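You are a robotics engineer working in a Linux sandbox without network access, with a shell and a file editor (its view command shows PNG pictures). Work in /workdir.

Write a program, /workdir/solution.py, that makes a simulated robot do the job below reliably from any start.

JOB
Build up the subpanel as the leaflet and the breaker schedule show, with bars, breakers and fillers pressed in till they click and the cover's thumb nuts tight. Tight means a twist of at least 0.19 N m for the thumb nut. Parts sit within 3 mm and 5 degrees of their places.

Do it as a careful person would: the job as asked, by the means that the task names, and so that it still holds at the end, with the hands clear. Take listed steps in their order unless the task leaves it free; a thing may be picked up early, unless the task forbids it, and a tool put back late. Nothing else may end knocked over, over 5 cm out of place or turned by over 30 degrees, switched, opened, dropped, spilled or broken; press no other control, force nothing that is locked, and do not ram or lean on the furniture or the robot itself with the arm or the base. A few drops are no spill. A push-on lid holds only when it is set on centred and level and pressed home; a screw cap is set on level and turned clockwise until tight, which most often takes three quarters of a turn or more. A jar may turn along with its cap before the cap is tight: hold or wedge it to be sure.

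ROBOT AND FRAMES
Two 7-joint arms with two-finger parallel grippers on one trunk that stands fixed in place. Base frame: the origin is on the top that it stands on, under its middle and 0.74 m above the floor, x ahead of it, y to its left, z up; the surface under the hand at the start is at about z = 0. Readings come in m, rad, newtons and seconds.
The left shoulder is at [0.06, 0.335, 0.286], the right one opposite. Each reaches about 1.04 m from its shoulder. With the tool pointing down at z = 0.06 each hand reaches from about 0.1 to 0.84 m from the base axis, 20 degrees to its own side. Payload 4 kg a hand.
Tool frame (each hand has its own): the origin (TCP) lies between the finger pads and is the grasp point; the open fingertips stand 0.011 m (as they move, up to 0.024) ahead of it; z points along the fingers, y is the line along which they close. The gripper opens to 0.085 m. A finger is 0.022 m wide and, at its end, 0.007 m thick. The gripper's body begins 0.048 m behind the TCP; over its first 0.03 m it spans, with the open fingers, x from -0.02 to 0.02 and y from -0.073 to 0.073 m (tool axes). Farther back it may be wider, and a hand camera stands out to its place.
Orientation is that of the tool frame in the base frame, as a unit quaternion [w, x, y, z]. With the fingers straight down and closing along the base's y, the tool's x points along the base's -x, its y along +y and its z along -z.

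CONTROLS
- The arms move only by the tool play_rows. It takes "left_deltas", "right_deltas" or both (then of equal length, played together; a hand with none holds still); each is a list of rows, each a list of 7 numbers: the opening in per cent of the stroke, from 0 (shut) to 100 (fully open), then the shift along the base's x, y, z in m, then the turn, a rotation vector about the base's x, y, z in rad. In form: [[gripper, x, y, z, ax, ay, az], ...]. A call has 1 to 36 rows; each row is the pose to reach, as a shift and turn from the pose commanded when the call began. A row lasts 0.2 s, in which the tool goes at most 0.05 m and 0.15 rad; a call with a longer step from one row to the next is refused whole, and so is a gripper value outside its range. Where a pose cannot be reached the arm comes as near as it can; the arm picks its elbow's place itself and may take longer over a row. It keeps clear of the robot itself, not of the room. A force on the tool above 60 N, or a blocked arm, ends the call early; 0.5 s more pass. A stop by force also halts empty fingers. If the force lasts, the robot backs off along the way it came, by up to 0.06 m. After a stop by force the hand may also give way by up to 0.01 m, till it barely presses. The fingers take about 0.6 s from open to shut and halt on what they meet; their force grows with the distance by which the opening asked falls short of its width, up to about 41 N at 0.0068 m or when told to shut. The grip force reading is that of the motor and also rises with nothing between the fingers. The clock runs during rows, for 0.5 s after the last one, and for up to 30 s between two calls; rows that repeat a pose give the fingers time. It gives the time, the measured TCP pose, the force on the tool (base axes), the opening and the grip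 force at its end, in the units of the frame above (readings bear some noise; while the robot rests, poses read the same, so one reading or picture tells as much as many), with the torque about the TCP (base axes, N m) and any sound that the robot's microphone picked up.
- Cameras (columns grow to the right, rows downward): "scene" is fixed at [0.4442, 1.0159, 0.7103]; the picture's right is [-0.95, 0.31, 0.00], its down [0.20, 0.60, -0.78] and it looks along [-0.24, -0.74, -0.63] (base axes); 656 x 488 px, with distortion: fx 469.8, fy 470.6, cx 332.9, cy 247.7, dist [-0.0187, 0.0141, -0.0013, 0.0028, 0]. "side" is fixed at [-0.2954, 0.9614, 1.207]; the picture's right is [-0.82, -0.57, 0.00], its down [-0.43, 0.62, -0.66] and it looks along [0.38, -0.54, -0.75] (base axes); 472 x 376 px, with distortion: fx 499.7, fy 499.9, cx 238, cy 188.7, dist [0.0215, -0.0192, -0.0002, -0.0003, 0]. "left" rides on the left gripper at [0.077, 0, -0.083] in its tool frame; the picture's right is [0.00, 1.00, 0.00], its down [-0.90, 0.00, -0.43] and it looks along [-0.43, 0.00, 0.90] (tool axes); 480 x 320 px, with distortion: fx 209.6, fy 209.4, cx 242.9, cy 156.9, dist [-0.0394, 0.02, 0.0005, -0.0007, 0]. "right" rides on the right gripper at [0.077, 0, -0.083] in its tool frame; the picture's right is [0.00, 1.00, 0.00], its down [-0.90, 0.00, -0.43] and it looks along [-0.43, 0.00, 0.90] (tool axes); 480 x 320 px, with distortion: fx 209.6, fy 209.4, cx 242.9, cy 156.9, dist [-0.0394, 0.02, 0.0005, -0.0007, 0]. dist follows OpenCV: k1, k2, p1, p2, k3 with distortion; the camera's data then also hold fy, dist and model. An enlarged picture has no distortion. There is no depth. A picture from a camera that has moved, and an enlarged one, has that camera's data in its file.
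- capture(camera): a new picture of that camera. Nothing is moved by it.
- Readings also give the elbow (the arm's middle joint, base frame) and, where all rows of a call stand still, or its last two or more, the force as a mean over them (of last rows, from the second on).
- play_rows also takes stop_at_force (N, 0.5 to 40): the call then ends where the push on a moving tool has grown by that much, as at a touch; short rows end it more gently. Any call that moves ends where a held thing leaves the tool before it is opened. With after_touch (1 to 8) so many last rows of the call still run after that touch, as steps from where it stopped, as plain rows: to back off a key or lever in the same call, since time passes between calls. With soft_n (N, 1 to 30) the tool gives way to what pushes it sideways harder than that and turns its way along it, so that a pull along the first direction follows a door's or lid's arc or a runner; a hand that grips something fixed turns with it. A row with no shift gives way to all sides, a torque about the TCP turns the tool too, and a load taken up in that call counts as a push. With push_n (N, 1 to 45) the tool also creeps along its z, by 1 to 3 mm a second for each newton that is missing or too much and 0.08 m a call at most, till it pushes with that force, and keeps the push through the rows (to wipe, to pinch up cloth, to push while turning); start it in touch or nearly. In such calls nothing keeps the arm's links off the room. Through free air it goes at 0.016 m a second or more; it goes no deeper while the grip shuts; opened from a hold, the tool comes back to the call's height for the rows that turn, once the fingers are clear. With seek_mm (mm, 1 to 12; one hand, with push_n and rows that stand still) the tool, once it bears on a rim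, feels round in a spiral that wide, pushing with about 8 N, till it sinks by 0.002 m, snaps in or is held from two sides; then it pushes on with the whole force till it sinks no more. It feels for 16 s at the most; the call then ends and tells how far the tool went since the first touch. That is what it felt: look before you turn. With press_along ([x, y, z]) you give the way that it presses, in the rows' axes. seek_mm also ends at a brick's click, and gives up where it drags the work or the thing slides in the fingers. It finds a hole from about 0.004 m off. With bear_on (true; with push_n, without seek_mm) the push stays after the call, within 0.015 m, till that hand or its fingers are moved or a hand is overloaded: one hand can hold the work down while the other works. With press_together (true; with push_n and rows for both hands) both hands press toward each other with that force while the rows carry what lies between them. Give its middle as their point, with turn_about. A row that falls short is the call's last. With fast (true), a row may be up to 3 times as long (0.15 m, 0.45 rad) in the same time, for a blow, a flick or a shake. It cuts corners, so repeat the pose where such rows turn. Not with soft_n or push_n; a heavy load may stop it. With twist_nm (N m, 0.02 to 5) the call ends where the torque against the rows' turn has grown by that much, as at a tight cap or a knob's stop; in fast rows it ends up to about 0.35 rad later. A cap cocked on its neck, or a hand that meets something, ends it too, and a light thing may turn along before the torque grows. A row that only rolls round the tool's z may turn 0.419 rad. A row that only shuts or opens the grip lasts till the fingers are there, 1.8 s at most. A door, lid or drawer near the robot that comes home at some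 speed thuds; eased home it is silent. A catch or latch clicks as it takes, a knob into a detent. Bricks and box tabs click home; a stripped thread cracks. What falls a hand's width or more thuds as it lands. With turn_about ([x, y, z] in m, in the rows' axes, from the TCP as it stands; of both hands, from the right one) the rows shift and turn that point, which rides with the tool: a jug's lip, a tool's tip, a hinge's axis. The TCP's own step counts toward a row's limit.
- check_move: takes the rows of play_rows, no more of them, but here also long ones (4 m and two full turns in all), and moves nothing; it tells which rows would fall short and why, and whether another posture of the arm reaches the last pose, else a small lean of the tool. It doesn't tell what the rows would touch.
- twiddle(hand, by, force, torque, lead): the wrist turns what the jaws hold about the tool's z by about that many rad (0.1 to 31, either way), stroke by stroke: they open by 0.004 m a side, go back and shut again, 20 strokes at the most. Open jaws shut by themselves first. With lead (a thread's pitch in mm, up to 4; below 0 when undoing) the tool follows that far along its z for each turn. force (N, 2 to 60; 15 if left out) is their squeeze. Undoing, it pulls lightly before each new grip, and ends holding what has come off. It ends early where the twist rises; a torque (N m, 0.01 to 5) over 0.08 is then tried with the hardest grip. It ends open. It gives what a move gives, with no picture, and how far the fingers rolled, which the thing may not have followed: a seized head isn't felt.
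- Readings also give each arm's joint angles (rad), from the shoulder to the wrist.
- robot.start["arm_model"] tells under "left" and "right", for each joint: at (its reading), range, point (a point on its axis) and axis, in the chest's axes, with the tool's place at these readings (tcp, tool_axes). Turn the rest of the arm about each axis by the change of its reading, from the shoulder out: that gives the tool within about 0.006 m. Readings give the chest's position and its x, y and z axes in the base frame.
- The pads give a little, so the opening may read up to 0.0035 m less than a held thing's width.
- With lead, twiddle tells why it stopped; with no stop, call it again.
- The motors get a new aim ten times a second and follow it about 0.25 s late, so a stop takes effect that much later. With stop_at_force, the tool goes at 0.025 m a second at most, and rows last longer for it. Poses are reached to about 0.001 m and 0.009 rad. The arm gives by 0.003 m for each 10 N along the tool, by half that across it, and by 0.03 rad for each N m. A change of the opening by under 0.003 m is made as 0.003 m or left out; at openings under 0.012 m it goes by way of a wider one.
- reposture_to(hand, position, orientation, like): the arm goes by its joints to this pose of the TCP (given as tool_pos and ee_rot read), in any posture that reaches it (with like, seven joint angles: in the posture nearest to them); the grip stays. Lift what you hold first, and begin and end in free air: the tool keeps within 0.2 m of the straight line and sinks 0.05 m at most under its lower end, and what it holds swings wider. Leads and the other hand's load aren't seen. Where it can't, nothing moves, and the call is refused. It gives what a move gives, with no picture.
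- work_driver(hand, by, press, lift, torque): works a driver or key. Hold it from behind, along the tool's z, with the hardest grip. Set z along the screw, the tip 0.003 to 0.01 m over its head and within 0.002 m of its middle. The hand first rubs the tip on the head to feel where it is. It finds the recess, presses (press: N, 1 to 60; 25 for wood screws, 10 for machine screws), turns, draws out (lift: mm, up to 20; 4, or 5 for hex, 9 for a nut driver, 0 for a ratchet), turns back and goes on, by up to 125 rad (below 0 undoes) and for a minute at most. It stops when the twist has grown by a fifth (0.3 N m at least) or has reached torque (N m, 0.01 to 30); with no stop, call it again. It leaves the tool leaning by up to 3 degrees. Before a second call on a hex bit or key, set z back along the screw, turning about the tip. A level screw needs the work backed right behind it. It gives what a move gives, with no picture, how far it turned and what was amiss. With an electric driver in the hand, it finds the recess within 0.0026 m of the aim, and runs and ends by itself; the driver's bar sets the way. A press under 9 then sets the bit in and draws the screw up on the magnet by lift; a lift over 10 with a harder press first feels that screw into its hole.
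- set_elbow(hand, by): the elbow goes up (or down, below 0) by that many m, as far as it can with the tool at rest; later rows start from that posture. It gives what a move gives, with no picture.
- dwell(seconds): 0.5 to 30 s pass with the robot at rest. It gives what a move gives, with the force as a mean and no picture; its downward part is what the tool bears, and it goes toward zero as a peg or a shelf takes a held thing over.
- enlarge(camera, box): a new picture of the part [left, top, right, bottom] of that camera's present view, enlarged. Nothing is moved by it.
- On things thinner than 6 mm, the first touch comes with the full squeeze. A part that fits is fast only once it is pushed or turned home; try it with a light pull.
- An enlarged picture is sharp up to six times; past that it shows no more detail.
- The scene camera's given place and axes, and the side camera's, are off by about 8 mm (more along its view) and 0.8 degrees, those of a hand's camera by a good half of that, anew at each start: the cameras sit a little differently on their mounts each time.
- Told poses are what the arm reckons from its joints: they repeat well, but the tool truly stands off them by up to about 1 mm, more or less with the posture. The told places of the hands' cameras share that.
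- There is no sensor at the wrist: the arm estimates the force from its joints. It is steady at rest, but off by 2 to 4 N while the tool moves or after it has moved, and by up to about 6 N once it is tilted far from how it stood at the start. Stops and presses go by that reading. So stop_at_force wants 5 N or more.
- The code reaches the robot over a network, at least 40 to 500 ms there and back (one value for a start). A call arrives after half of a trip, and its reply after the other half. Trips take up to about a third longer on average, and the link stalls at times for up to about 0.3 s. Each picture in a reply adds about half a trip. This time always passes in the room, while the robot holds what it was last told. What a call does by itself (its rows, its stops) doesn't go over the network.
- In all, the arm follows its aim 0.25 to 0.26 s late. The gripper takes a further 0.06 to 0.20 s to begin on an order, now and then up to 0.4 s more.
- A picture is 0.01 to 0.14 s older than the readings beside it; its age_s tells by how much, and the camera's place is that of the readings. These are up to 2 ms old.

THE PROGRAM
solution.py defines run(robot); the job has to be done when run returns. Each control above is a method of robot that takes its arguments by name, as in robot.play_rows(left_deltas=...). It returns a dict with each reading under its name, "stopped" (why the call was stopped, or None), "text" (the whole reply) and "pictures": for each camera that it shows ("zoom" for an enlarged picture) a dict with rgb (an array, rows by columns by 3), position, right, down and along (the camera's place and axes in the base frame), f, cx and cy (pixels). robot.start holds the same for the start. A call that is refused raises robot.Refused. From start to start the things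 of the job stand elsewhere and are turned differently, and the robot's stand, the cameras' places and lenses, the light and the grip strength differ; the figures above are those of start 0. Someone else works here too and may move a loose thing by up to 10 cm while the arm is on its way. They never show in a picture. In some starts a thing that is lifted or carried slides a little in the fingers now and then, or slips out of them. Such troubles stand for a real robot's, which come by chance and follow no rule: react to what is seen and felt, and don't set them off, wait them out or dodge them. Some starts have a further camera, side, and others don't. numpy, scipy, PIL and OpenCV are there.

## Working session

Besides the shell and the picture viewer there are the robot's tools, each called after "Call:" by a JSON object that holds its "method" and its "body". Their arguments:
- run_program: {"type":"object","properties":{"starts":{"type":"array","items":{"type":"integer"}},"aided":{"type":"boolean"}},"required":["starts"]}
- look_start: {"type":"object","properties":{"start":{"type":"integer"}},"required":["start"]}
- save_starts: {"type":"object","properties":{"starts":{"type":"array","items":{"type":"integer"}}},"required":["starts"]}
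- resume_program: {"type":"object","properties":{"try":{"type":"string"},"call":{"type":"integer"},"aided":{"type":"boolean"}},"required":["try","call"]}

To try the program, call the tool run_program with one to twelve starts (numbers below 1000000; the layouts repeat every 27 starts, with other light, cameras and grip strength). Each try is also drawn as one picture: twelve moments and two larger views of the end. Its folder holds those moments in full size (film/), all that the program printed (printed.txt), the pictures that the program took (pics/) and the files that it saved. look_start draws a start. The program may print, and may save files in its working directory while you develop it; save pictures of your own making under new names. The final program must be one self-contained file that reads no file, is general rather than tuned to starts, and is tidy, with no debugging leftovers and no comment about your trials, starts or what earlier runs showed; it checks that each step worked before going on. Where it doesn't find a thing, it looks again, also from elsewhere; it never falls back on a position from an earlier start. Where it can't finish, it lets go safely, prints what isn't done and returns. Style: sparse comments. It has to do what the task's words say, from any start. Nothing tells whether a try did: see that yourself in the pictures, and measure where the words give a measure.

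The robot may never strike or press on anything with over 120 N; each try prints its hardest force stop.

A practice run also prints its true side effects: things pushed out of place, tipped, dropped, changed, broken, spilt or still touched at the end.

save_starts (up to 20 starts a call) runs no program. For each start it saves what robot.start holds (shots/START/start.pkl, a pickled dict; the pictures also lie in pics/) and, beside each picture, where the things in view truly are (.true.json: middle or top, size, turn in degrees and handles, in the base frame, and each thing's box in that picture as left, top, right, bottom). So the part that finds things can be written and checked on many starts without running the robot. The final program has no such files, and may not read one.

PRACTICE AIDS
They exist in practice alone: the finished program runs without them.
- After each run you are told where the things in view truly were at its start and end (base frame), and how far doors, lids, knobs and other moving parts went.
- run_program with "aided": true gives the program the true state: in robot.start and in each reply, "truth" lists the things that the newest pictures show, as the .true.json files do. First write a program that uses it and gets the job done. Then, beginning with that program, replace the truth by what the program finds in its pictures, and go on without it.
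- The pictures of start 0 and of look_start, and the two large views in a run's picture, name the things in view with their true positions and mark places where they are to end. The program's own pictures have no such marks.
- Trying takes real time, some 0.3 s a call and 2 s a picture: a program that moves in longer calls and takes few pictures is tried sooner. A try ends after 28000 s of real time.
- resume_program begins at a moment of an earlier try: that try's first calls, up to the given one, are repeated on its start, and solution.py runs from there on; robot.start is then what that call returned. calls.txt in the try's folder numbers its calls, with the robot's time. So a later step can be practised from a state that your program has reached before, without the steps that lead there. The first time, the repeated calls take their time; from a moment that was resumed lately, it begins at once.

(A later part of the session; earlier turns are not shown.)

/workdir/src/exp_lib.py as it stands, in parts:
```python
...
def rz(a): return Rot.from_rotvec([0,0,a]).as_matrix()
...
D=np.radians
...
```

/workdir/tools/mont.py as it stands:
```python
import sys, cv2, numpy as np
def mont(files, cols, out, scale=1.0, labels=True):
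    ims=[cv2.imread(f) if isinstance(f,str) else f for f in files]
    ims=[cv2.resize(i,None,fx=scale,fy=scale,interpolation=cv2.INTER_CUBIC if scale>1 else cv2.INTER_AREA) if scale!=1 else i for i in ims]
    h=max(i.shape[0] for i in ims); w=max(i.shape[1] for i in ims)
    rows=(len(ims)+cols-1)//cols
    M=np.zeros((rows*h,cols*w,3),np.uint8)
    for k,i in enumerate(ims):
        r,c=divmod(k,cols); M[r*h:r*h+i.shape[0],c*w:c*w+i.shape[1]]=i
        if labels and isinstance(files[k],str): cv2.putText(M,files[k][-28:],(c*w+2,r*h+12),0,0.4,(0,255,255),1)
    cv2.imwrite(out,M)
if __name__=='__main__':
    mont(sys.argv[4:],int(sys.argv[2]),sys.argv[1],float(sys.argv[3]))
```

View /workdir/v/a.png

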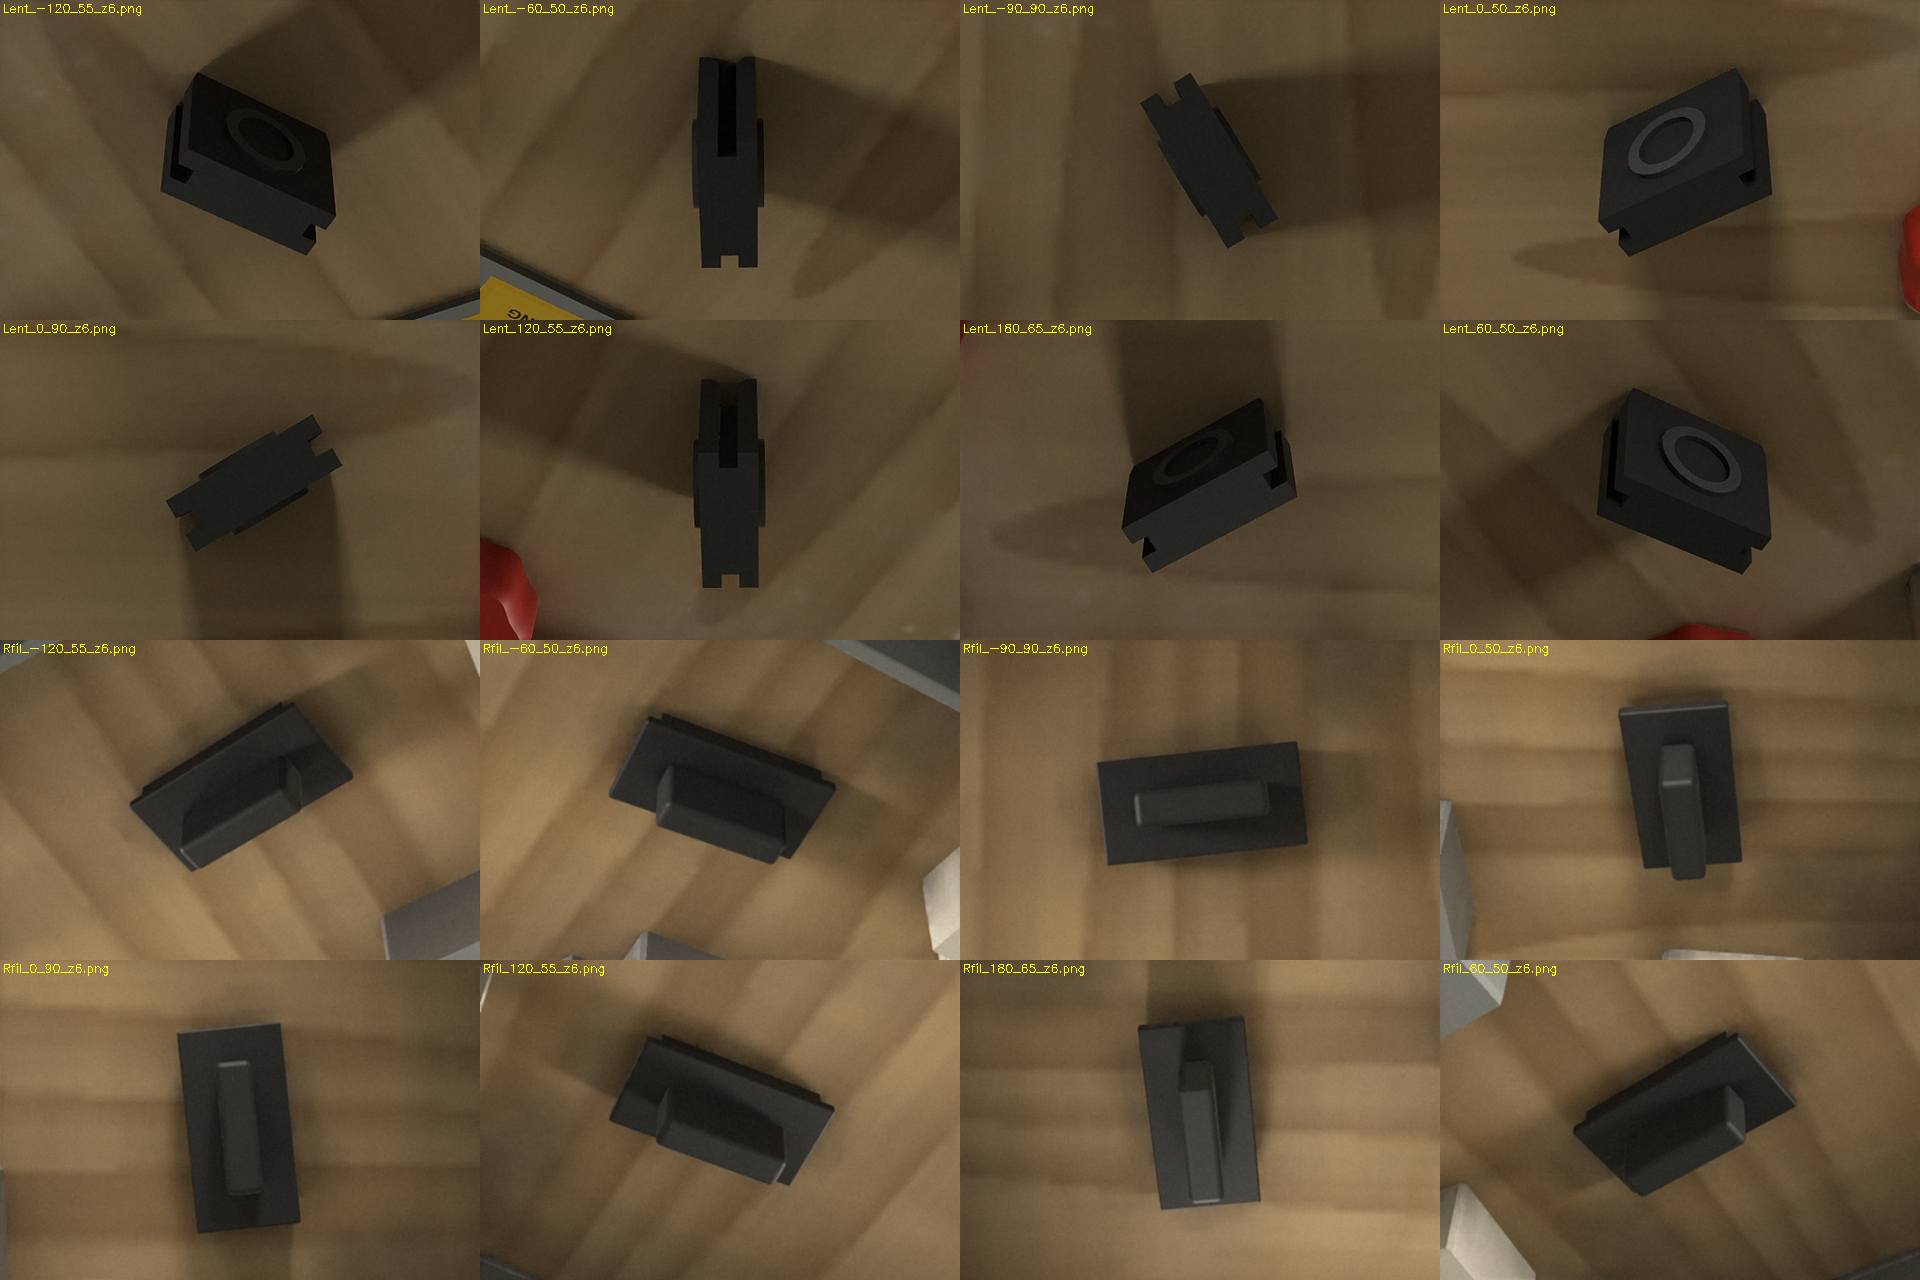

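View /workdir/v/b.png

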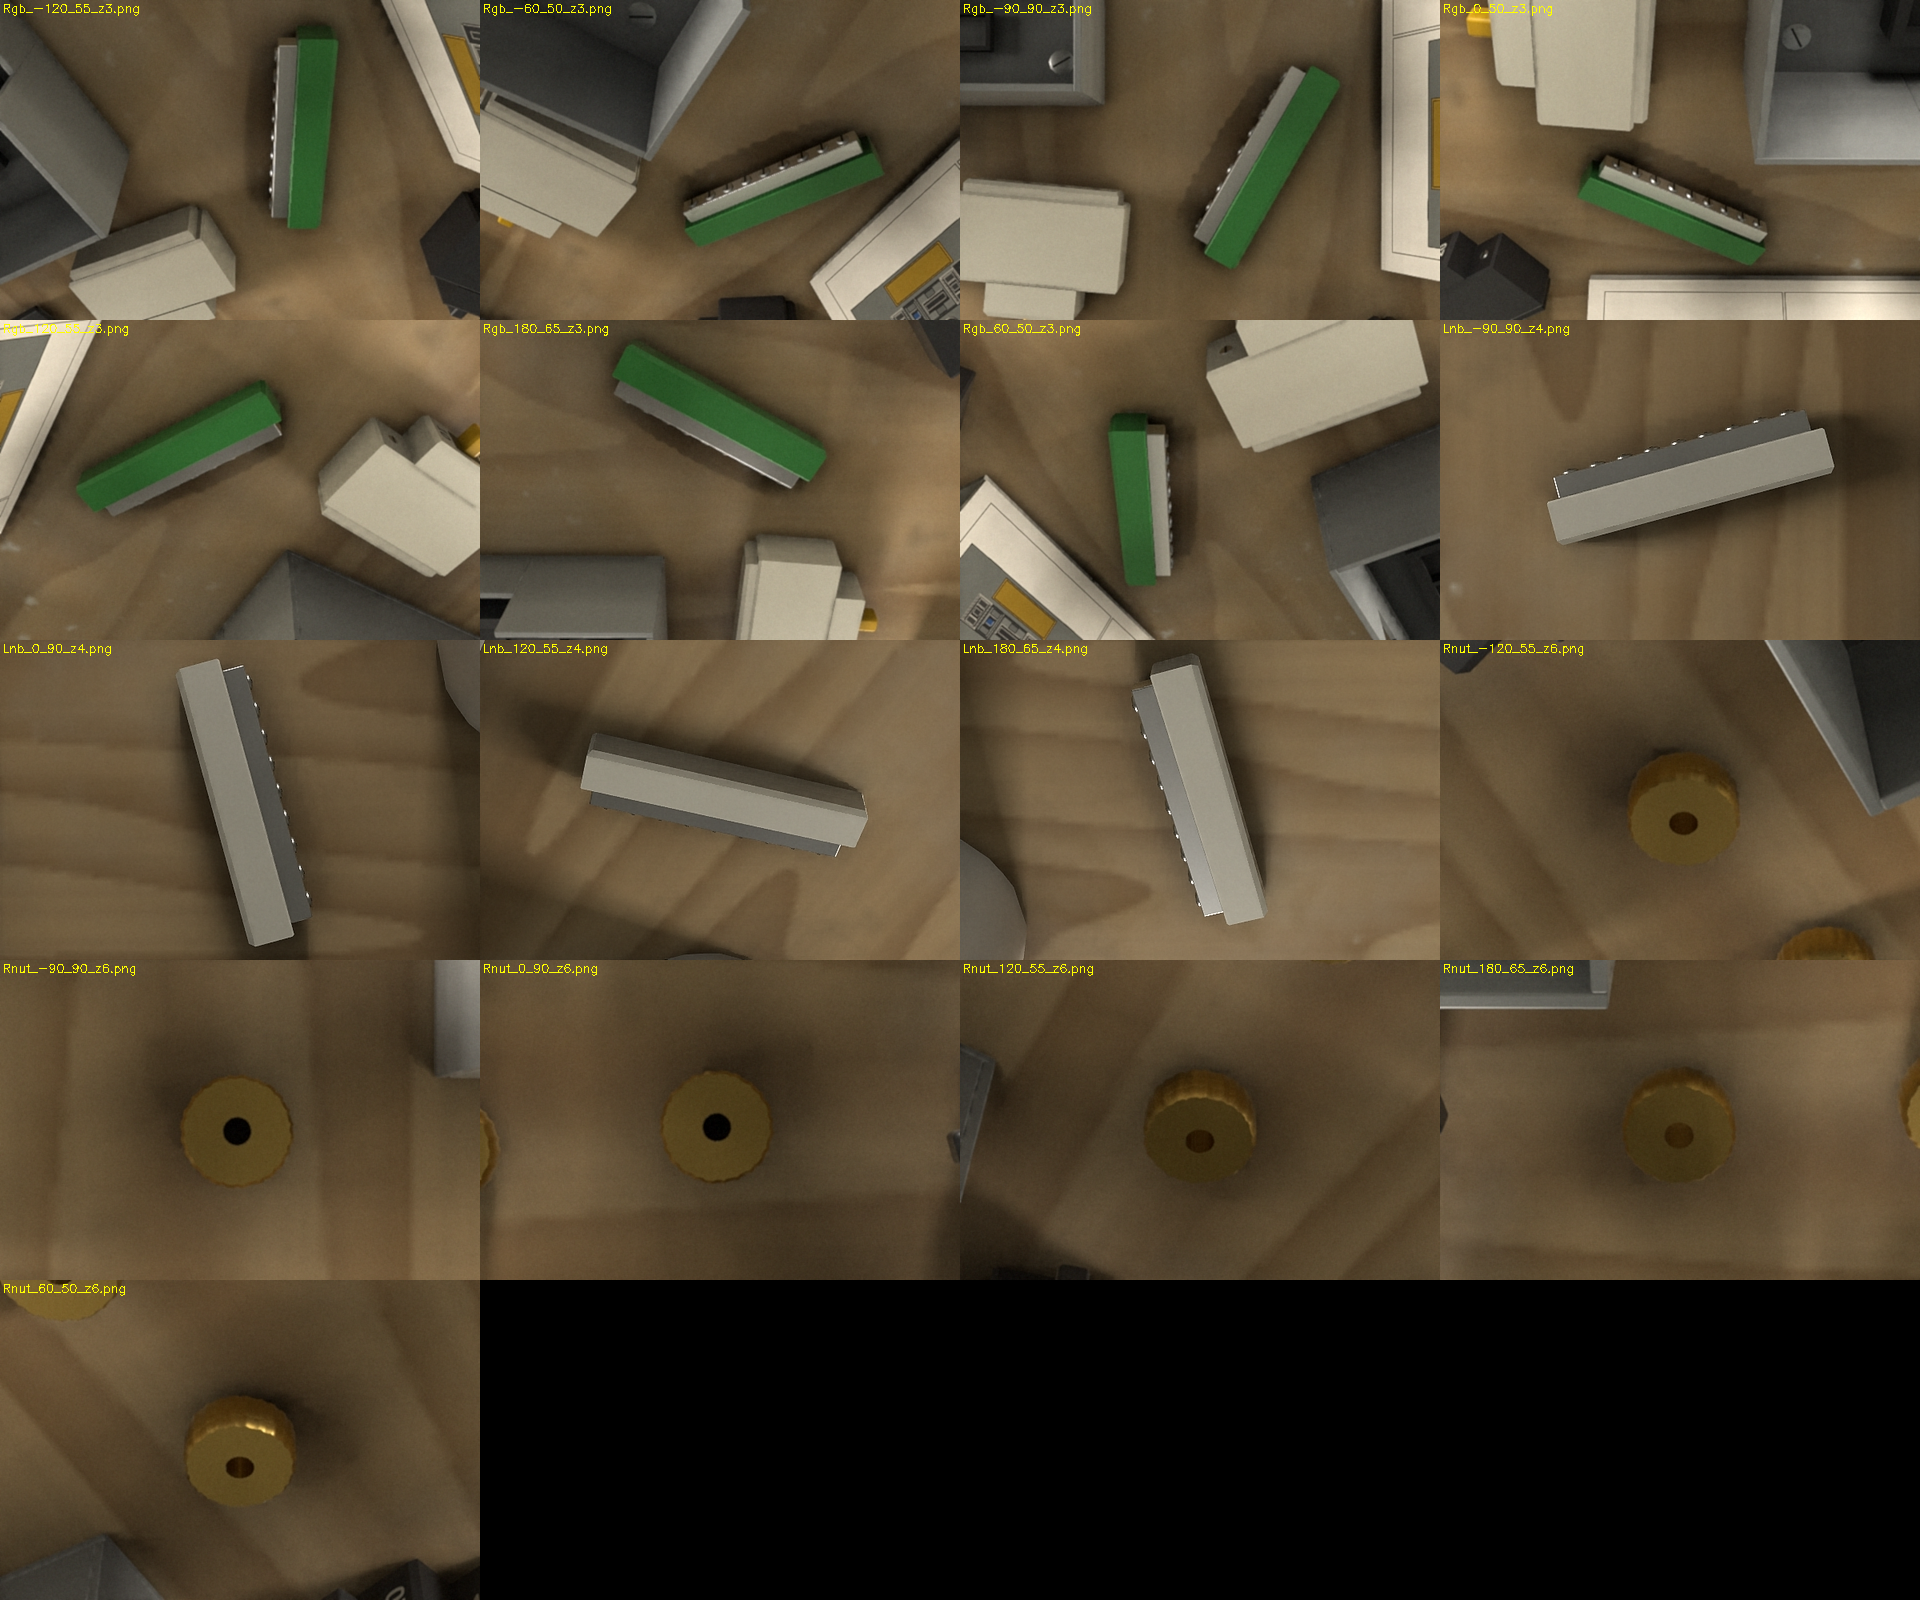

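```bash
cd /workdir; python3 - <<'E'
import json,glob,collections,pickle
import numpy as np, cv2
C=collections.Counter()
img=np.full((9*230,3*640,3),255,np.uint8)
for s in range(27):
    T={}
    for f in glob.glob(f'/workdir/shots/{s}/pics/*.true.json'):
        for t in json.load(open(f))['things']:
            T[(t['name'],tuple(t['centre']))]=t
    for t in T.values(): C[(t['name'],t['tilt'],t['foot_top_z'][1])]+=1
    P=np.array([t['centre'] for t in T.values()])
    cov=[t for t in T.values() if 'cover' in t['name']][0]
    print(s,'x',P[:,0].min(),P[:,0].max(),'y',P[:,1].min(),P[:,1].max(),'cover',cov['centre'][:2],cov['yaw'], 'bars',[t['centre'][:2] for t in T.values() if 'bar' in t['name']], 'minD',np.round(min(np.hypot(P[:,0]-.06,abs(P[:,1])-.33)),3))
for k in sorted(C): print(k,C[k])
E
cat > tools/calib0.py <<'E'
exec(open('/workdir/src/exp_lib.py').read())
import glob
from scipy.optimize import least_squares
np.set_printoptions(precision=5,suppress=True,linewidth=150)
obs=[]
def model(b):
    x,y,z,a,pitch,row=b
    P=np.array([[r*row,(i-2.5)*pitch,0] for r in(-1,1) for i in range(6)])
    return P@rz(a).T+[x,y,z]
b0=np.array([0.32,0.11,0.008,0,0.0254,0.039])
def camof(pic):
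    R=np.stack([pic['right'],pic['down'],pic['along']],1); U,_,V=np.linalg.svd(R); return np.array(pic['position']),U@V
def prj(pic,c,P):
    p,R=camof(pic); p=p+R@c[:3]; R=R@Rot.from_rotvec(c[3:6]).as_matrix()
    Q=(P-p)@R
    return np.stack([pic['cx']+pic['f']*Q[:,0]/Q[:,2],pic['cy']+pic['f']*Q[:,1]/Q[:,2]],1)
for f in sorted(glob.glob('/workdir/runs/006_start0/?box*z2.pkl')):
    pic=pickle.load(open(f,'rb')); im=pic['rgb'].astype(np.float32)
    red=im[...,0]-im[...,1]
    m=((im[...,0]>1.5*im[...,1])&(red>15)).astype(np.uint8)
    n,lab,st,ce=cv2.connectedComponentsWithStats(m)
    pr=prj(pic,np.zeros(6),model(b0))
    cs=[]
    for i in range(1,n):
        if st[i,4]<100 or st[i,4]>900: continue
        mm=cv2.dilate((lab==i).astype(np.uint8),np.ones((5,5),np.uint8))>0
        w=np.clip(red/np.median(red[lab==i]),0,1)*mm; w=np.clip((w-0.15)/0.7,0,1); yy,xx=np.nonzero(mm)
        cs.append([(w[yy,xx]*xx).sum()/w.sum(),(w[yy,xx]*yy).sum()/w.sum(),st[i,4]])
    cs=np.array(cs)
    if len(cs)!=12: print(f,len(cs)); continue
    c2=cs[:,:2]-cs[:,:2].mean(0)+pr.mean(0)
    j=np.argmin(np.linalg.norm(pr[:,None]-c2[None],axis=2),1)
    obs.append((pic,cs[j,:2],f[-22:]))
def res(x):
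    out=[]
    for pic,uv,_ in obs:
        c=x[6:12] if pic['hand']=='left' else x[12:18]
        out.append((prj(pic,c,model(x[:6]))-uv).ravel())
    return np.concatenate(out)
r=least_squares(res,np.r_[b0,np.zeros(12)],loss='soft_l1',f_scale=0.5)
print(r.x[:6],'\nL',r.x[6:12],'\nR',r.x[12:18])
for (pic,uv,n),e in zip(obs,res(r.x).reshape(-1,12,2)): print(n,np.round(e.mean(0),2),np.round(e.std(0),2),pic['f'])
# per-view free pose
for pic,uv,n in obs:
    c=r.x[6:12] if pic['hand']=='left' else r.x[12:18]
    rr=least_squares(lambda d:(prj(pic,c,model(r.x[:6]+np.r_[d,0,0]))-uv).ravel(),np.zeros(4))
    print(n,np.round(rr.x[:3]*1000,2),np.round(np.degrees(rr.x[3]),2),np.round(rr.fun.std(),2))
pickle.dump(r.x,open('/workdir/v/cal0.pkl','wb'))
E
python3 tools/calib0.py
```

```text
0 x 0.072 0.554 y -0.319 0.561 cover [0.378, 0.378] 174.0 bars [[0.119, 0.215], [0.501, -0.04]] minD 0.101
1 x 0.094 0.566 y -0.511 0.271 cover [0.406, 0.214] 178.0 bars [[0.106, 0.067], [0.105, -0.06]] minD 0.111
2 x 0.077 0.543 y -0.858 0.05 cover [0.386, -0.112] -180.0 bars [[0.178, 0.038], [0.155, -0.324]] minD 0.095
3 x 0.006 0.452 y -0.867 0.039 cover [0.353, -0.16] -180.0 bars [[0.039, -0.138], [0.353, -0.641]] minD 0.144
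4 x 0.046 0.602 y -0.919 -0.116 cover [0.371, -0.223] -93.0 bars [[0.151, -0.478], [0.163, -0.652]] minD 0.121
5 x 0.029 0.495 y -0.829 -0.085 cover [0.372, -0.126] -180.0 bars [[0.073, -0.085], [0.454, -0.823]] minD 0.115
6 x 0.088 0.592 y -0.969 -0.122 cover [0.377, -0.218] 179.0 bars [[0.088, -0.213], [0.276, -0.708]] minD 0.12
7 x 0.056 0.55 y -0.367 0.578 cover [0.402, 0.406] 178.0 bars [[0.056, 0.199], [0.153, 0.152]] minD 0.083
8 x 0.075 0.501 y -0.75 0.056 cover [0.399, 0.056] 94.0 bars [[0.075, -0.091], [0.217, -0.568]] minD 0.081
9 x 0.084 0.563 y -0.724 0.056 cover [0.422, 0.012] -95.0 bars [[0.197, -0.066], [0.228, -0.576]] minD 0.125
10 x -0.012 0.39 y -1.006 -0.073 cover [0.297, -0.234] -175.0 bars [[0.07, -0.491], [0.259, -0.807]] minD 0.09
11 x 0.046 0.478 y -0.993 -0.085 cover [0.353, -0.26] -180.0 bars [[0.083, -0.443], [0.13, -0.993]] minD 0.115
12 x 0.076 0.502 y -0.859 -0.048 cover [0.42, -0.048] 87.0 bars [[0.143, -0.261], [0.301, -0.595]] minD 0.108
13 x 0.116 0.58 y -0.378 0.468 cover [0.391, 0.468] 172.0 bars [[0.192, 0.293], [0.116, 0.073]] minD 0.13
14 x 0.119 0.519 y -0.351 0.536 cover [0.384, 0.374] -179.0 bars [[0.185, 0.452], [0.128, -0.179]] minD 0.166
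15 x 0.077 0.527 y -0.75 0.058 cover [0.43, 0.02] 93.0 bars [[0.131, -0.043], [0.147, -0.179]] minD 0.09
16 x 0.022 0.539 y -1.024 -0.189 cover [0.403, -0.305] 84.0 bars [[0.11, -0.466], [0.114, -0.582]] minD 0.096
17 x 0.057 0.535 y -0.47 0.462 cover [0.384, 0.294] -180.0 bars [[0.175, 0.297], [0.16, -0.197]] minD 0.11
18 x 0.116 0.577 y -1.006 -0.068 cover [0.368, -0.267] 176.0 bars [[0.287, -0.088], [0.503, -0.553]] minD 0.117
19 x -0.014 0.482 y -1.038 -0.08 cover [0.345, -0.262] -179.0 bars [[0.101, -0.156], [0.393, -0.641]] minD 0.177
20 x 0.065 0.565 y -0.725 0.038 cover [0.395, -0.005] -177.0 bars [[0.179, -0.08], [0.253, -0.582]] minD 0.128
21 x -0.007 0.48 y -1.007 -0.094 cover [0.353, -0.26] -180.0 bars [[0.114, -0.182], [-0.007, -0.939]] minD 0.158
22 x 0.071 0.508 y -0.871 -0.098 cover [0.4, -0.1] 177.0 bars [[0.145, -0.211], [0.145, -0.331]] minD 0.085
23 x 0.101 0.55 y -0.449 0.351 cover [0.396, 0.294] -176.0 bars [[0.163, 0.243], [0.158, 0.1]] minD 0.135
24 x 0.031 0.516 y -0.326 0.561 cover [0.394, 0.376] 177.0 bars [[0.319, 0.561], [0.516, -0.261]] minD 0.113
25 x 0.06 0.553 y -0.352 0.465 cover [0.391, 0.416] 179.0 bars [[0.06, 0.465], [0.131, 0.188]] minD 0.089
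26 x 0.07 0.576 y -0.365 0.554 cover [0.378, 0.376] 0.0 bars [[0.25, 0.543], [0.299, -0.365]] minD 0.105
('cable entry', 0, 0.034) 54
('double breaker', 0, 0.071) 5
('double breaker', 90, 0.05) 49
('filler plate', 0, 0.023) 54
('ground bar', 90, 0.014) 27
('neutral bar', 90, 0.014) 27
('single breaker', 0, 0.071) 3
('single breaker', 90, 0.025) 159
('subpanel cover', 0, 0.031) 27
('thumb nut', 0, 0.015) 27
[ 0.32013  0.12598  0.00696 -0.00146  0.03818  0.05862] 
L [ 0.0006  -0.00004 -0.1758   0.00106 -0.00737 -0.00375] 
R [-0.00006 -0.0008  -0.16994  0.00015 -0.00008 -0.00444]
t0/Lbox_-120_55_z2.pkl [ 0.46 -0.74] [0.07 0.11] 412.6
rt0/Lbox_-60_50_z2.pkl [-0.11 -0.16] [0.09 0.09] 412.6
rt0/Lbox_-90_90_z2.pkl [-0.05 -0.29] [0.06 0.03] 412.6
tart0/Lbox_0_50_z2.pkl [-0.03  0.33] [0.06 0.17] 412.6
tart0/Lbox_0_90_z2.pkl [0.07 0.72] [0.04 0.09] 412.6
rt0/Lbox_120_55_z2.pkl [-0.05 -0.26] [0.1  0.05] 412.6
rt0/Lbox_180_65_z2.pkl [0.06 0.16] [0.04 0.07] 412.6
art0/Lbox_60_50_z2.pkl [-0.27  0.3 ] [0.08 0.17] 412.6
t0/Rbox_-120_55_z2.pkl [-0.8  -0.03] [0.09 0.05] 412.6
rt0/Rbox_-60_50_z2.pkl [ 0.07 -0.  ] [0.1  0.03] 412.6
rt0/Rbox_-90_90_z2.pkl [-0.04 -0.  ] [0.1  0.05] 412.6
tart0/Rbox_0_50_z2.pkl [-0.07  0.08] [0.04 0.09] 412.6
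tart0/Rbox_0_90_z2.pkl [-0.17 -0.23] [0.04 0.09] 412.6
rt0/Rbox_120_55_z2.pkl [0.79 0.23] [0.13 0.06] 412.6
rt0/Rbox_180_65_z2.pkl [0.22 0.19] [0.06 0.11] 412.6
art0/Rbox_60_50_z2.pkl [ 0.01 -0.23] [0.08 0.04] 412.6
t0/Lbox_-120_55_z2.pkl [-1.09 -0.67  0.03] -0.03 0.05
rt0/Lbox_-60_50_z2.pkl [ 0.46 -0.47 -0.51] -0.04 0.05
rt0/Lbox_-90_90_z2.pkl [ 0.07 -0.4   0.12] 0.0 0.05
tart0/Lbox_0_50_z2.pkl [-0.87  0.01  0.4 ] -0.08 0.08
tart0/Lbox_0_90_z2.pkl [-0.97 -0.11  0.46] -0.02 0.06
rt0/Lbox_120_55_z2.pkl [-0.12  0.06  0.47] -0.02 0.07
rt0/Lbox_180_65_z2.pkl [0.25 0.08 0.04] -0.01 0.06
art0/Lbox_60_50_z2.pkl [-0.77 -0.62  0.47] -0.06 0.08
t0/Rbox_-120_55_z2.pkl [ 0.9  -0.52  0.07] 0.03 0.06
rt0/Rbox_-60_50_z2.pkl [ 0.14 -0.39 -0.55] 0.02 0.04
rt0/Rbox_-90_90_z2.pkl [ 0.06  0.01 -0.33] 0.05 0.06
tart0/Rbox_0_50_z2.pkl [-0.22  0.09  0.13] -0.04 0.06
tart0/Rbox_0_90_z2.pkl [0.31 0.23 0.04] 0.03 0.07
rt0/Rbox_120_55_z2.pkl [ 0.99  0.42 -0.34] 0.06 0.06
rt0/Rbox_180_65_z2.pkl [ 0.12  0.31 -0.33] 0.04 0.08
art0/Rbox_60_50_z2.pkl [0.07 0.08 0.36] 0.02 0.06
```

```bash
cd /workdir; sed -i 's/x,y,z,a,pitch,row=b/x,y,z,a,pitch,row=b; pitch=0.0254; row=0.039/' tools/calib0.py; python3 tools/calib0.py | sed -n '1,3p;20,40p'; cd runs/006_start0;  python3 ../../tools/mont.py ../../v/a.png 4 1 Lbox*z2.png Lcov*z1.5.png
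```

```text
[0.3199  0.12077 0.01489 0.00131 0.00988 0.02759] 
L [ 0.00044  0.00021  0.00319  0.0014  -0.00765 -0.00624] 
R [-0.00071  0.00006  0.00712  0.00173  0.0017  -0.00736]
t0/Lbox_-120_55_z2.pkl [-0.74 -0.53 -0.12] -0.06 0.07
rt0/Lbox_-60_50_z2.pkl [ 0.1  -0.5  -0.27] -0.07 0.04
rt0/Lbox_-90_90_z2.pkl [ 0.09 -0.23  0.62] -0.01 0.05
tart0/Lbox_0_50_z2.pkl [-0.95 -0.16  0.43] -0.11 0.06
tart0/Lbox_0_90_z2.pkl [-0.64 -0.22  0.6 ] -0.03 0.06
rt0/Lbox_120_55_z2.pkl [-0.04 -0.6   0.41] -0.05 0.08
rt0/Lbox_180_65_z2.pkl [-0.08 -0.32  0.25] -0.03 0.06
art0/Lbox_60_50_z2.pkl [-0.5  -0.52  0.72] -0.09 0.07
t0/Rbox_-120_55_z2.pkl [ 0.51 -0.05 -0.27] 0.07 0.07
rt0/Rbox_-60_50_z2.pkl [ 0.17 -0.34 -0.67] 0.06 0.03
rt0/Rbox_-90_90_z2.pkl [ 0.21  0.12 -0.29] 0.06 0.06
tart0/Rbox_0_50_z2.pkl [ 0.05  0.42 -0.15] 0.01 0.06
tart0/Rbox_0_90_z2.pkl [ 0.47 -0.07 -0.07] 0.04 0.07
rt0/Rbox_120_55_z2.pkl [ 0.62  0.63 -0.17] 0.1 0.06
rt0/Rbox_180_65_z2.pkl [ 0.24  0.68 -0.39] 0.08 0.09
art0/Rbox_60_50_z2.pkl [0.3  0.65 0.28] 0.07 0.06
```

View /workdir/v/a.png

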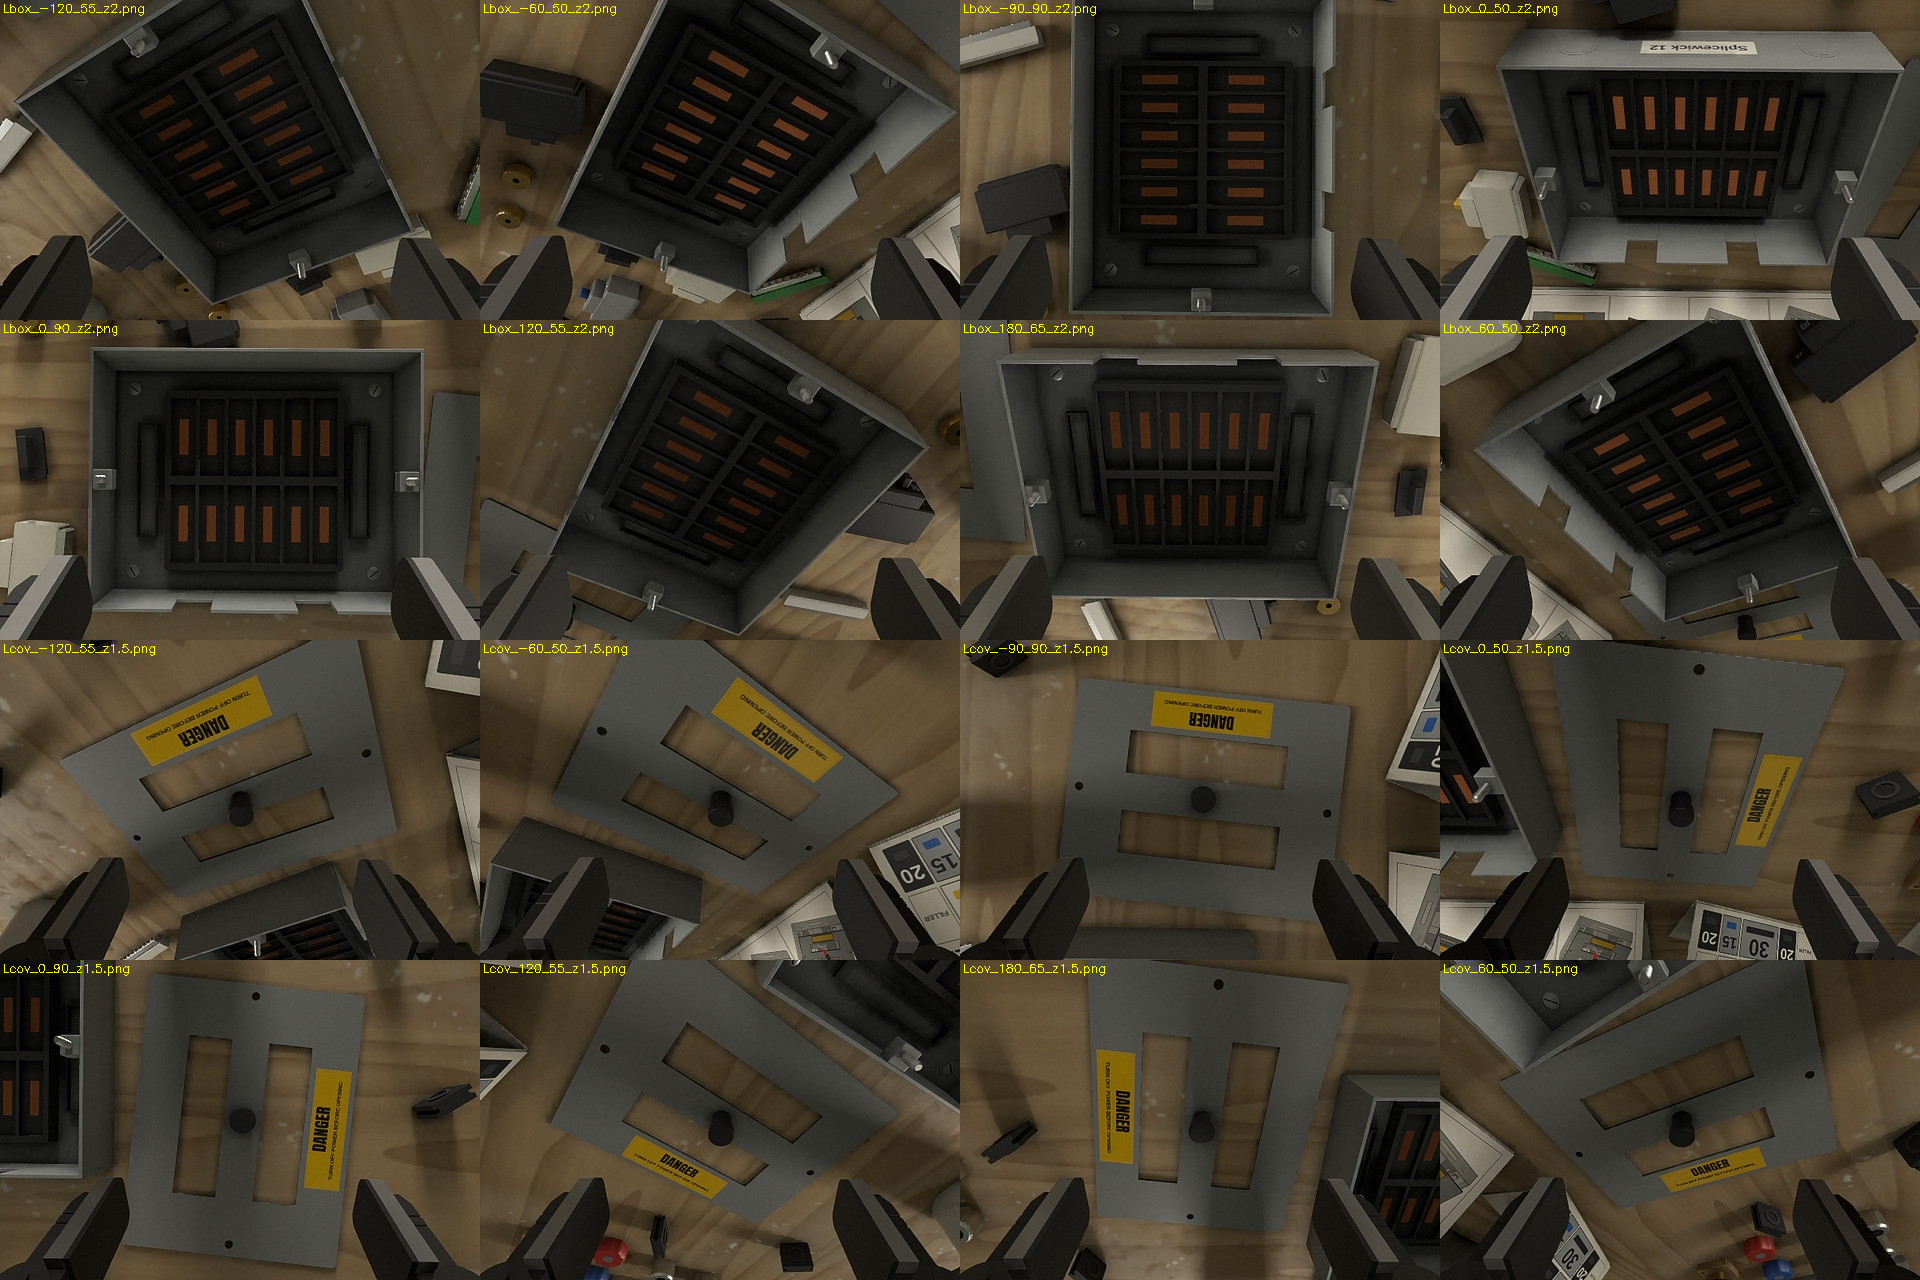

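```bash
cd /workdir; cat > tools/meas.py <<'E'
"""Multi-view dimension fitting (development only)."""
exec(open('/workdir/src/exp_lib.py').read())
import glob,sys
sys.path.insert(0,'/workdir/tools')
from mont import mont
np.set_printoptions(precision=2,suppress=True,linewidth=170)
CAL0=pickle.load(open('/workdir/v/cal0.pkl','rb'))
class View:
    def __init__(s,pic,c=None):
        if c is None: c=CAL0[6:12] if pic['hand']=='left' else CAL0[12:18]
        R=np.stack([pic['right'],pic['down'],pic['along']],1); U,_,V=np.linalg.svd(R); R=U@V
        s.p=np.array(pic['position'])+R@c[:3]; s.R=R@Rot.from_rotvec(c[3:6]).as_matrix()
        s.f=pic['f']; s.c=np.array([pic['cx'],pic['cy']]); s.rgb=pic['rgb']
        s.im=cv2.GaussianBlur(np.sqrt(pic['rgb'].astype(np.float32)+4)*16,(0,0),0.8)
    def prj(s,P):
        Q=(P-s.p)@s.R; return s.c+s.f*Q[:,:2]/Q[:,2:]
def loft(levels,x=0,y=0,n=4):
    if n==4: ring=np.array([[1,1],[-1,1],[-1,-1],[1,-1]],float)
    else: a=np.arange(n)*2*np.pi/n; ring=np.c_[np.cos(a),np.sin(a)]
    return np.array([np.c_[ring*[hx,hy]+[x,y],np.full(n,z)] for z,hx,hy in levels])
def geom(solids,counts=None,step=2.):
    P=[];T=[];N1=[];N2=[];planes=[];cn=[];sm=[]
    for V in solids:
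        L,n,_=V.shape
        e=np.roll(V,-1,1)-V
        side=np.cross(e[:-1],V[1:]-V[:-1]); side/=np.linalg.norm(side,axis=2,keepdims=True)
        F=np.concatenate([np.tile([0,0,-1.],(1,n,1)),side,np.tile([0,0,1.],(1,n,1))])
        nn=np.r_[side.reshape(-1,3),[[0,0,-1],[0,0,1]]]; pp=np.r_[V[:-1].reshape(-1,3),[V[0,0],V[-1,0]]]
        planes.append((nn,(nn*pp).sum(1)))
        E=[(V[l,i],V[l,(i+1)%n],F[l,i],F[l+1,i],0) for l in range(L) for i in range(n)]
        E+=[(V[l,i],V[l+1,i],side[l,i-1],side[l,i],n>4) for l in range(L-1) for i in range(n)]
        for a,b,n1,n2,s in E:
            k=max(1,int(np.linalg.norm(b-a)/step)) if counts is None else counts[len(cn)]
            cn.append(k); t=(np.arange(k)[:,None]+.5)/k
            P.append(a+t*(b-a)); T+=[(b-a)/np.linalg.norm(b-a)]*k; N1+=[n1]*k; N2+=[n2]*k; sm+=[s]*k
    return np.concatenate(P),np.array(T),np.array(N1),np.array(N2),planes,cn,np.array(sm,bool)
def inside(planes,P):
    return np.any([np.all(P@n.T-d<0,1) for n,d in planes],0)
def hidden(planes,P,c):
    h=np.zeros(len(P),bool); Dv=c-P
    for n,d in planes:
        a=P@n.T-d+0.05; b=Dv@n.T
        with np.errstate(all='ignore'): t=-a/b
        lo=np.where(b<0,t,0).max(1).clip(0); hi=np.where(b>0,t,1).min(1)
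        h|=(lo<hi)
    return h
def search(v,uv,nr,r):
    s=np.arange(-r-1,r+1.01,0.5); tn=np.c_[-nr[:,1],nr[:,0]]
    prof=0
    for k in(-1.5,0,1.5):
        q=(uv[:,None]+s[None,:,None]*nr[:,None]+k*tn[:,None]).astype(np.float32)
        prof=prof+cv2.remap(v.im,q[...,0],q[...,1],cv2.INTER_LINEAR,borderMode=cv2.BORDER_REPLICATE)/3
    g=np.linalg.norm(prof[:,2:]-prof[:,:-2],axis=2); s=s[1:-1]
    pk=(g[:,1:-1]>=g[:,:-2])&(g[:,1:-1]>g[:,2:])
    sc=np.where(pk,g[:,1:-1]*np.exp(-0.5*(s[1:-1]/(0.7*r))**2),0); j=sc.argmax(1)+1; i=np.arange(len(j))
    a,b,c=g[i,j-1],g[i,j],g[i,j+1]
    return s[j]+0.5*0.5*(a-c)/np.minimum(a-2*b+c,-1e-6),np.where(sc.max(1)>0,b,0)
def fit(build,par,free,pose,views,R0=np.eye(3),step=2.,rs=(8,5,3,2,2,2),out=None,gmin=4,cols=4,scale=1,gamma=1):
    """pose x,y,z(mm),yaw(deg); each view gets its own small shift"""
    par=dict(par); nv=len(views); x=np.r_[pose,[par[k] for k in free],np.zeros(3*nv)].astype(float); nf=len(free)
    cn=geom(build(par),step=step)[5]
    def state(x):
        p=dict(par); p.update(zip(free,x[4:4+nf])); return geom(build(p),cn),rz(D(x[3]))@R0
    def W(x,R,P,i): return (P@R.T+x[:3]+x[4+nf+3*i:7+nf+3*i])/1000
    for r in rs:
        (P,T,N1,N2,pl,_,sm),R=state(x); M=[]
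        e=0.15; a=inside(pl,P+e*(N1-N2)+1e-3*(N1+N2));b=inside(pl,P+e*(N2-N1)+1e-3*(N1+N2));c=inside(pl,P+e*(N1+N2))
        real=~((a^b)&~c)&~(a&b)
        for i,v in enumerate(views):
            cm=(v.p*1000-x[:3])@R; f1=((cm-P)*N1).sum(1)>0; f2=((cm-P)*N2).sum(1)>0
            ok=real&((f1^f2)|(f1&f2&~sm&((N1*N2).sum(1)<0.5)))&~hidden(pl,P,cm)
            uv=v.prj(W(x,R,P,i)); ok&=(uv>3).all(1)&(uv<[476,316]).all(1)
            k=np.nonzero(ok)[0]
            if len(k)==0: M.append((k,np.zeros((0,2)),np.zeros((0,2)),np.zeros(0))); continue
            t=v.prj(W(x,R,P[k]+T[k]*.1,i))-uv[k]; t/=np.linalg.norm(t,axis=1)[:,None]; nr=np.c_[t[:,1],-t[:,0]]
            d,g=search(v,uv[k],nr,r); M.append((k,uv[k]+d[:,None]*nr,nr,(g>gmin)*np.minimum(g/12,1)*np.where((f1^f2)[k],1,0.6)))
        def res(x):
            (P,*_),R=state(x)
            return np.concatenate([((v.prj(W(x,R,P[m[0]],i))-m[1])*m[2]).sum(1) for i,(v,m) in enumerate(zip(views,M))])
        w0=np.concatenate([m[3] for m in M]); r0=res(x)
        J=np.stack([(res(x+np.eye(len(x))[j]*0.01)-r0)/0.01 for j in range(len(x))],1)
        pw=np.r_[np.zeros(4),np.full(nf,0.3),np.full(3*nv,12.)]; x0=np.r_[x[:4],[par[k] for k in free],np.zeros(3*nv)]
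        dx=np.zeros(len(x))
        for _ in range(6):
            w=w0/(1+((r0+J@dx)/(0.25*r))**2); H=J.T@(J*w[:,None])+np.diag(pw+1e-6)
            dx=-np.linalg.solve(H,J.T@(w*r0)+pw*(x-x0))
        x+=dx
    sd=np.sqrt(np.diag(np.linalg.inv(H)))
    print('pose',x[:4],' '.join('%s=%.2f(%.2f)'%(k,a,b) for k,a,b in zip(free,x[4:],sd[4:])))
    if out:
        (P,*_),R=state(x); ims=[]
        for i,(v,m) in enumerate(zip(views,M)):
            im=(255*(v.rgb[...,::-1]/255.)**gamma).astype(np.uint8); im=cv2.resize(im,None,fx=scale,fy=scale,interpolation=cv2.INTER_CUBIC)
            for u in v.prj(W(x,R,P[m[0]],i)):
                q=np.round((u+.5)*scale-.5).astype(int); im[q[1]:q[1]+1+(scale>1),q[0]:q[0]+1+(scale>1)]=(255,0,255)
            ims.append(im)
        mont(ims,cols,out)
    par.update(zip(free,x[4:4+nf])); return par,x
def load(pat): return [View(pickle.load(open(f,'rb'))) for f in sorted(glob.glob(pat))]
LIE=np.array([[0,0,-1.],[0,1,0],[1,0,0]])
E
cat > /tmp/m1.py <<'E'
exec(open('/workdir/tools/meas.py').read())
def brk(p):
    g=lambda k:p[k]
    return [loft([(g('z0'),g('fx')-g('fc'),g('fy')-g('fc')),(g('z0')+g('fc'),g('fx'),g('fy')),(6.01,g('fx'),g('fy'))]),
      loft([(6,g('bx')-g('c0'),g('by')-g('c0')),(6+g('c0'),g('bx'),g('by')),(g('z1')-g('c'),g('bx'),g('by')),(g('z1'),g('bx')-g('c'),g('by')-g('c'))]),
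      loft([(g('z1')-.01,g('nx'),g('ny')),(g('z2')-g('nc'),g('nx'),g('ny')),(g('z2'),g('nx')-g('nc'),g('ny')-g('nc'))]),
      loft([(g('z2')-.01,g('tx'),g('ty')),(g('z3'),g('tx'),g('ty'))])]
par=dict(z0=0,fx=10.5,fy=35,fc=1.5,bx=12.5,by=38,c0=1,c=1,z1=46,nx=11.5,ny=20.5,nc=1.5,z2=61,tx=5.5,ty=4,z3=71)
V=load('/workdir/runs/006_start0/Rwhite*.pkl')
a=D(85); c=np.array([397,-86,12.4])-rz(a)@LIE@[0,0,35.5]
fit(brk,par,list(par),[*c,85],V,LIE,out='/workdir/v/a.png')
V=load('/workdir/runs/006_start0/Rdbl*.pkl')
a=D(-112); c=np.array([291,-302,25])-rz(a)@LIE@[0,0,35.5]
for k in('fx','bx','nx','tx'): par[k]+=12.7
fit(brk,par,list(par),[*c,-112],V,LIE,out='/workdir/v/b.png',gamma=0.6)
E
time python3 /tmp/m1.py; python3 tools/mont.py v/c.png 1 1 v/a.png v/b.png
```

```text
pose [400.46 -50.1   12.77  85.  ] z0=-0.92(0.11) fx=11.12(0.18) fy=34.37(0.09) fc=1.82(0.19) bx=12.34(0.06) by=37.98(0.03) c0=0.20(0.17) c=1.22(0.08) z1=44.15(0.11) nx=12.35(0.07) ny=20.01(0.04) nc=1.91(0.10) z2=59.19(0.11) tx=4.46(0.11) ty=3.84(0.06) z3=69.72(0.13)
pose [ 277.65 -334.12   25.5  -112.16] z0=0.36(0.09) fx=23.83(0.11) fy=34.52(0.06) fc=1.79(0.13) bx=25.18(0.07) by=37.74(0.04) c0=0.59(0.12) c=1.33(0.09) z1=45.14(0.08) nx=25.08(0.09) ny=19.99(0.05) nc=2.14(0.13) z2=60.20(0.10) tx=17.07(0.15) ty=3.90(0.05) z3=70.76(0.11)
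real	0m2.941s
user	0m4.202s
sys	0m0.195s
```

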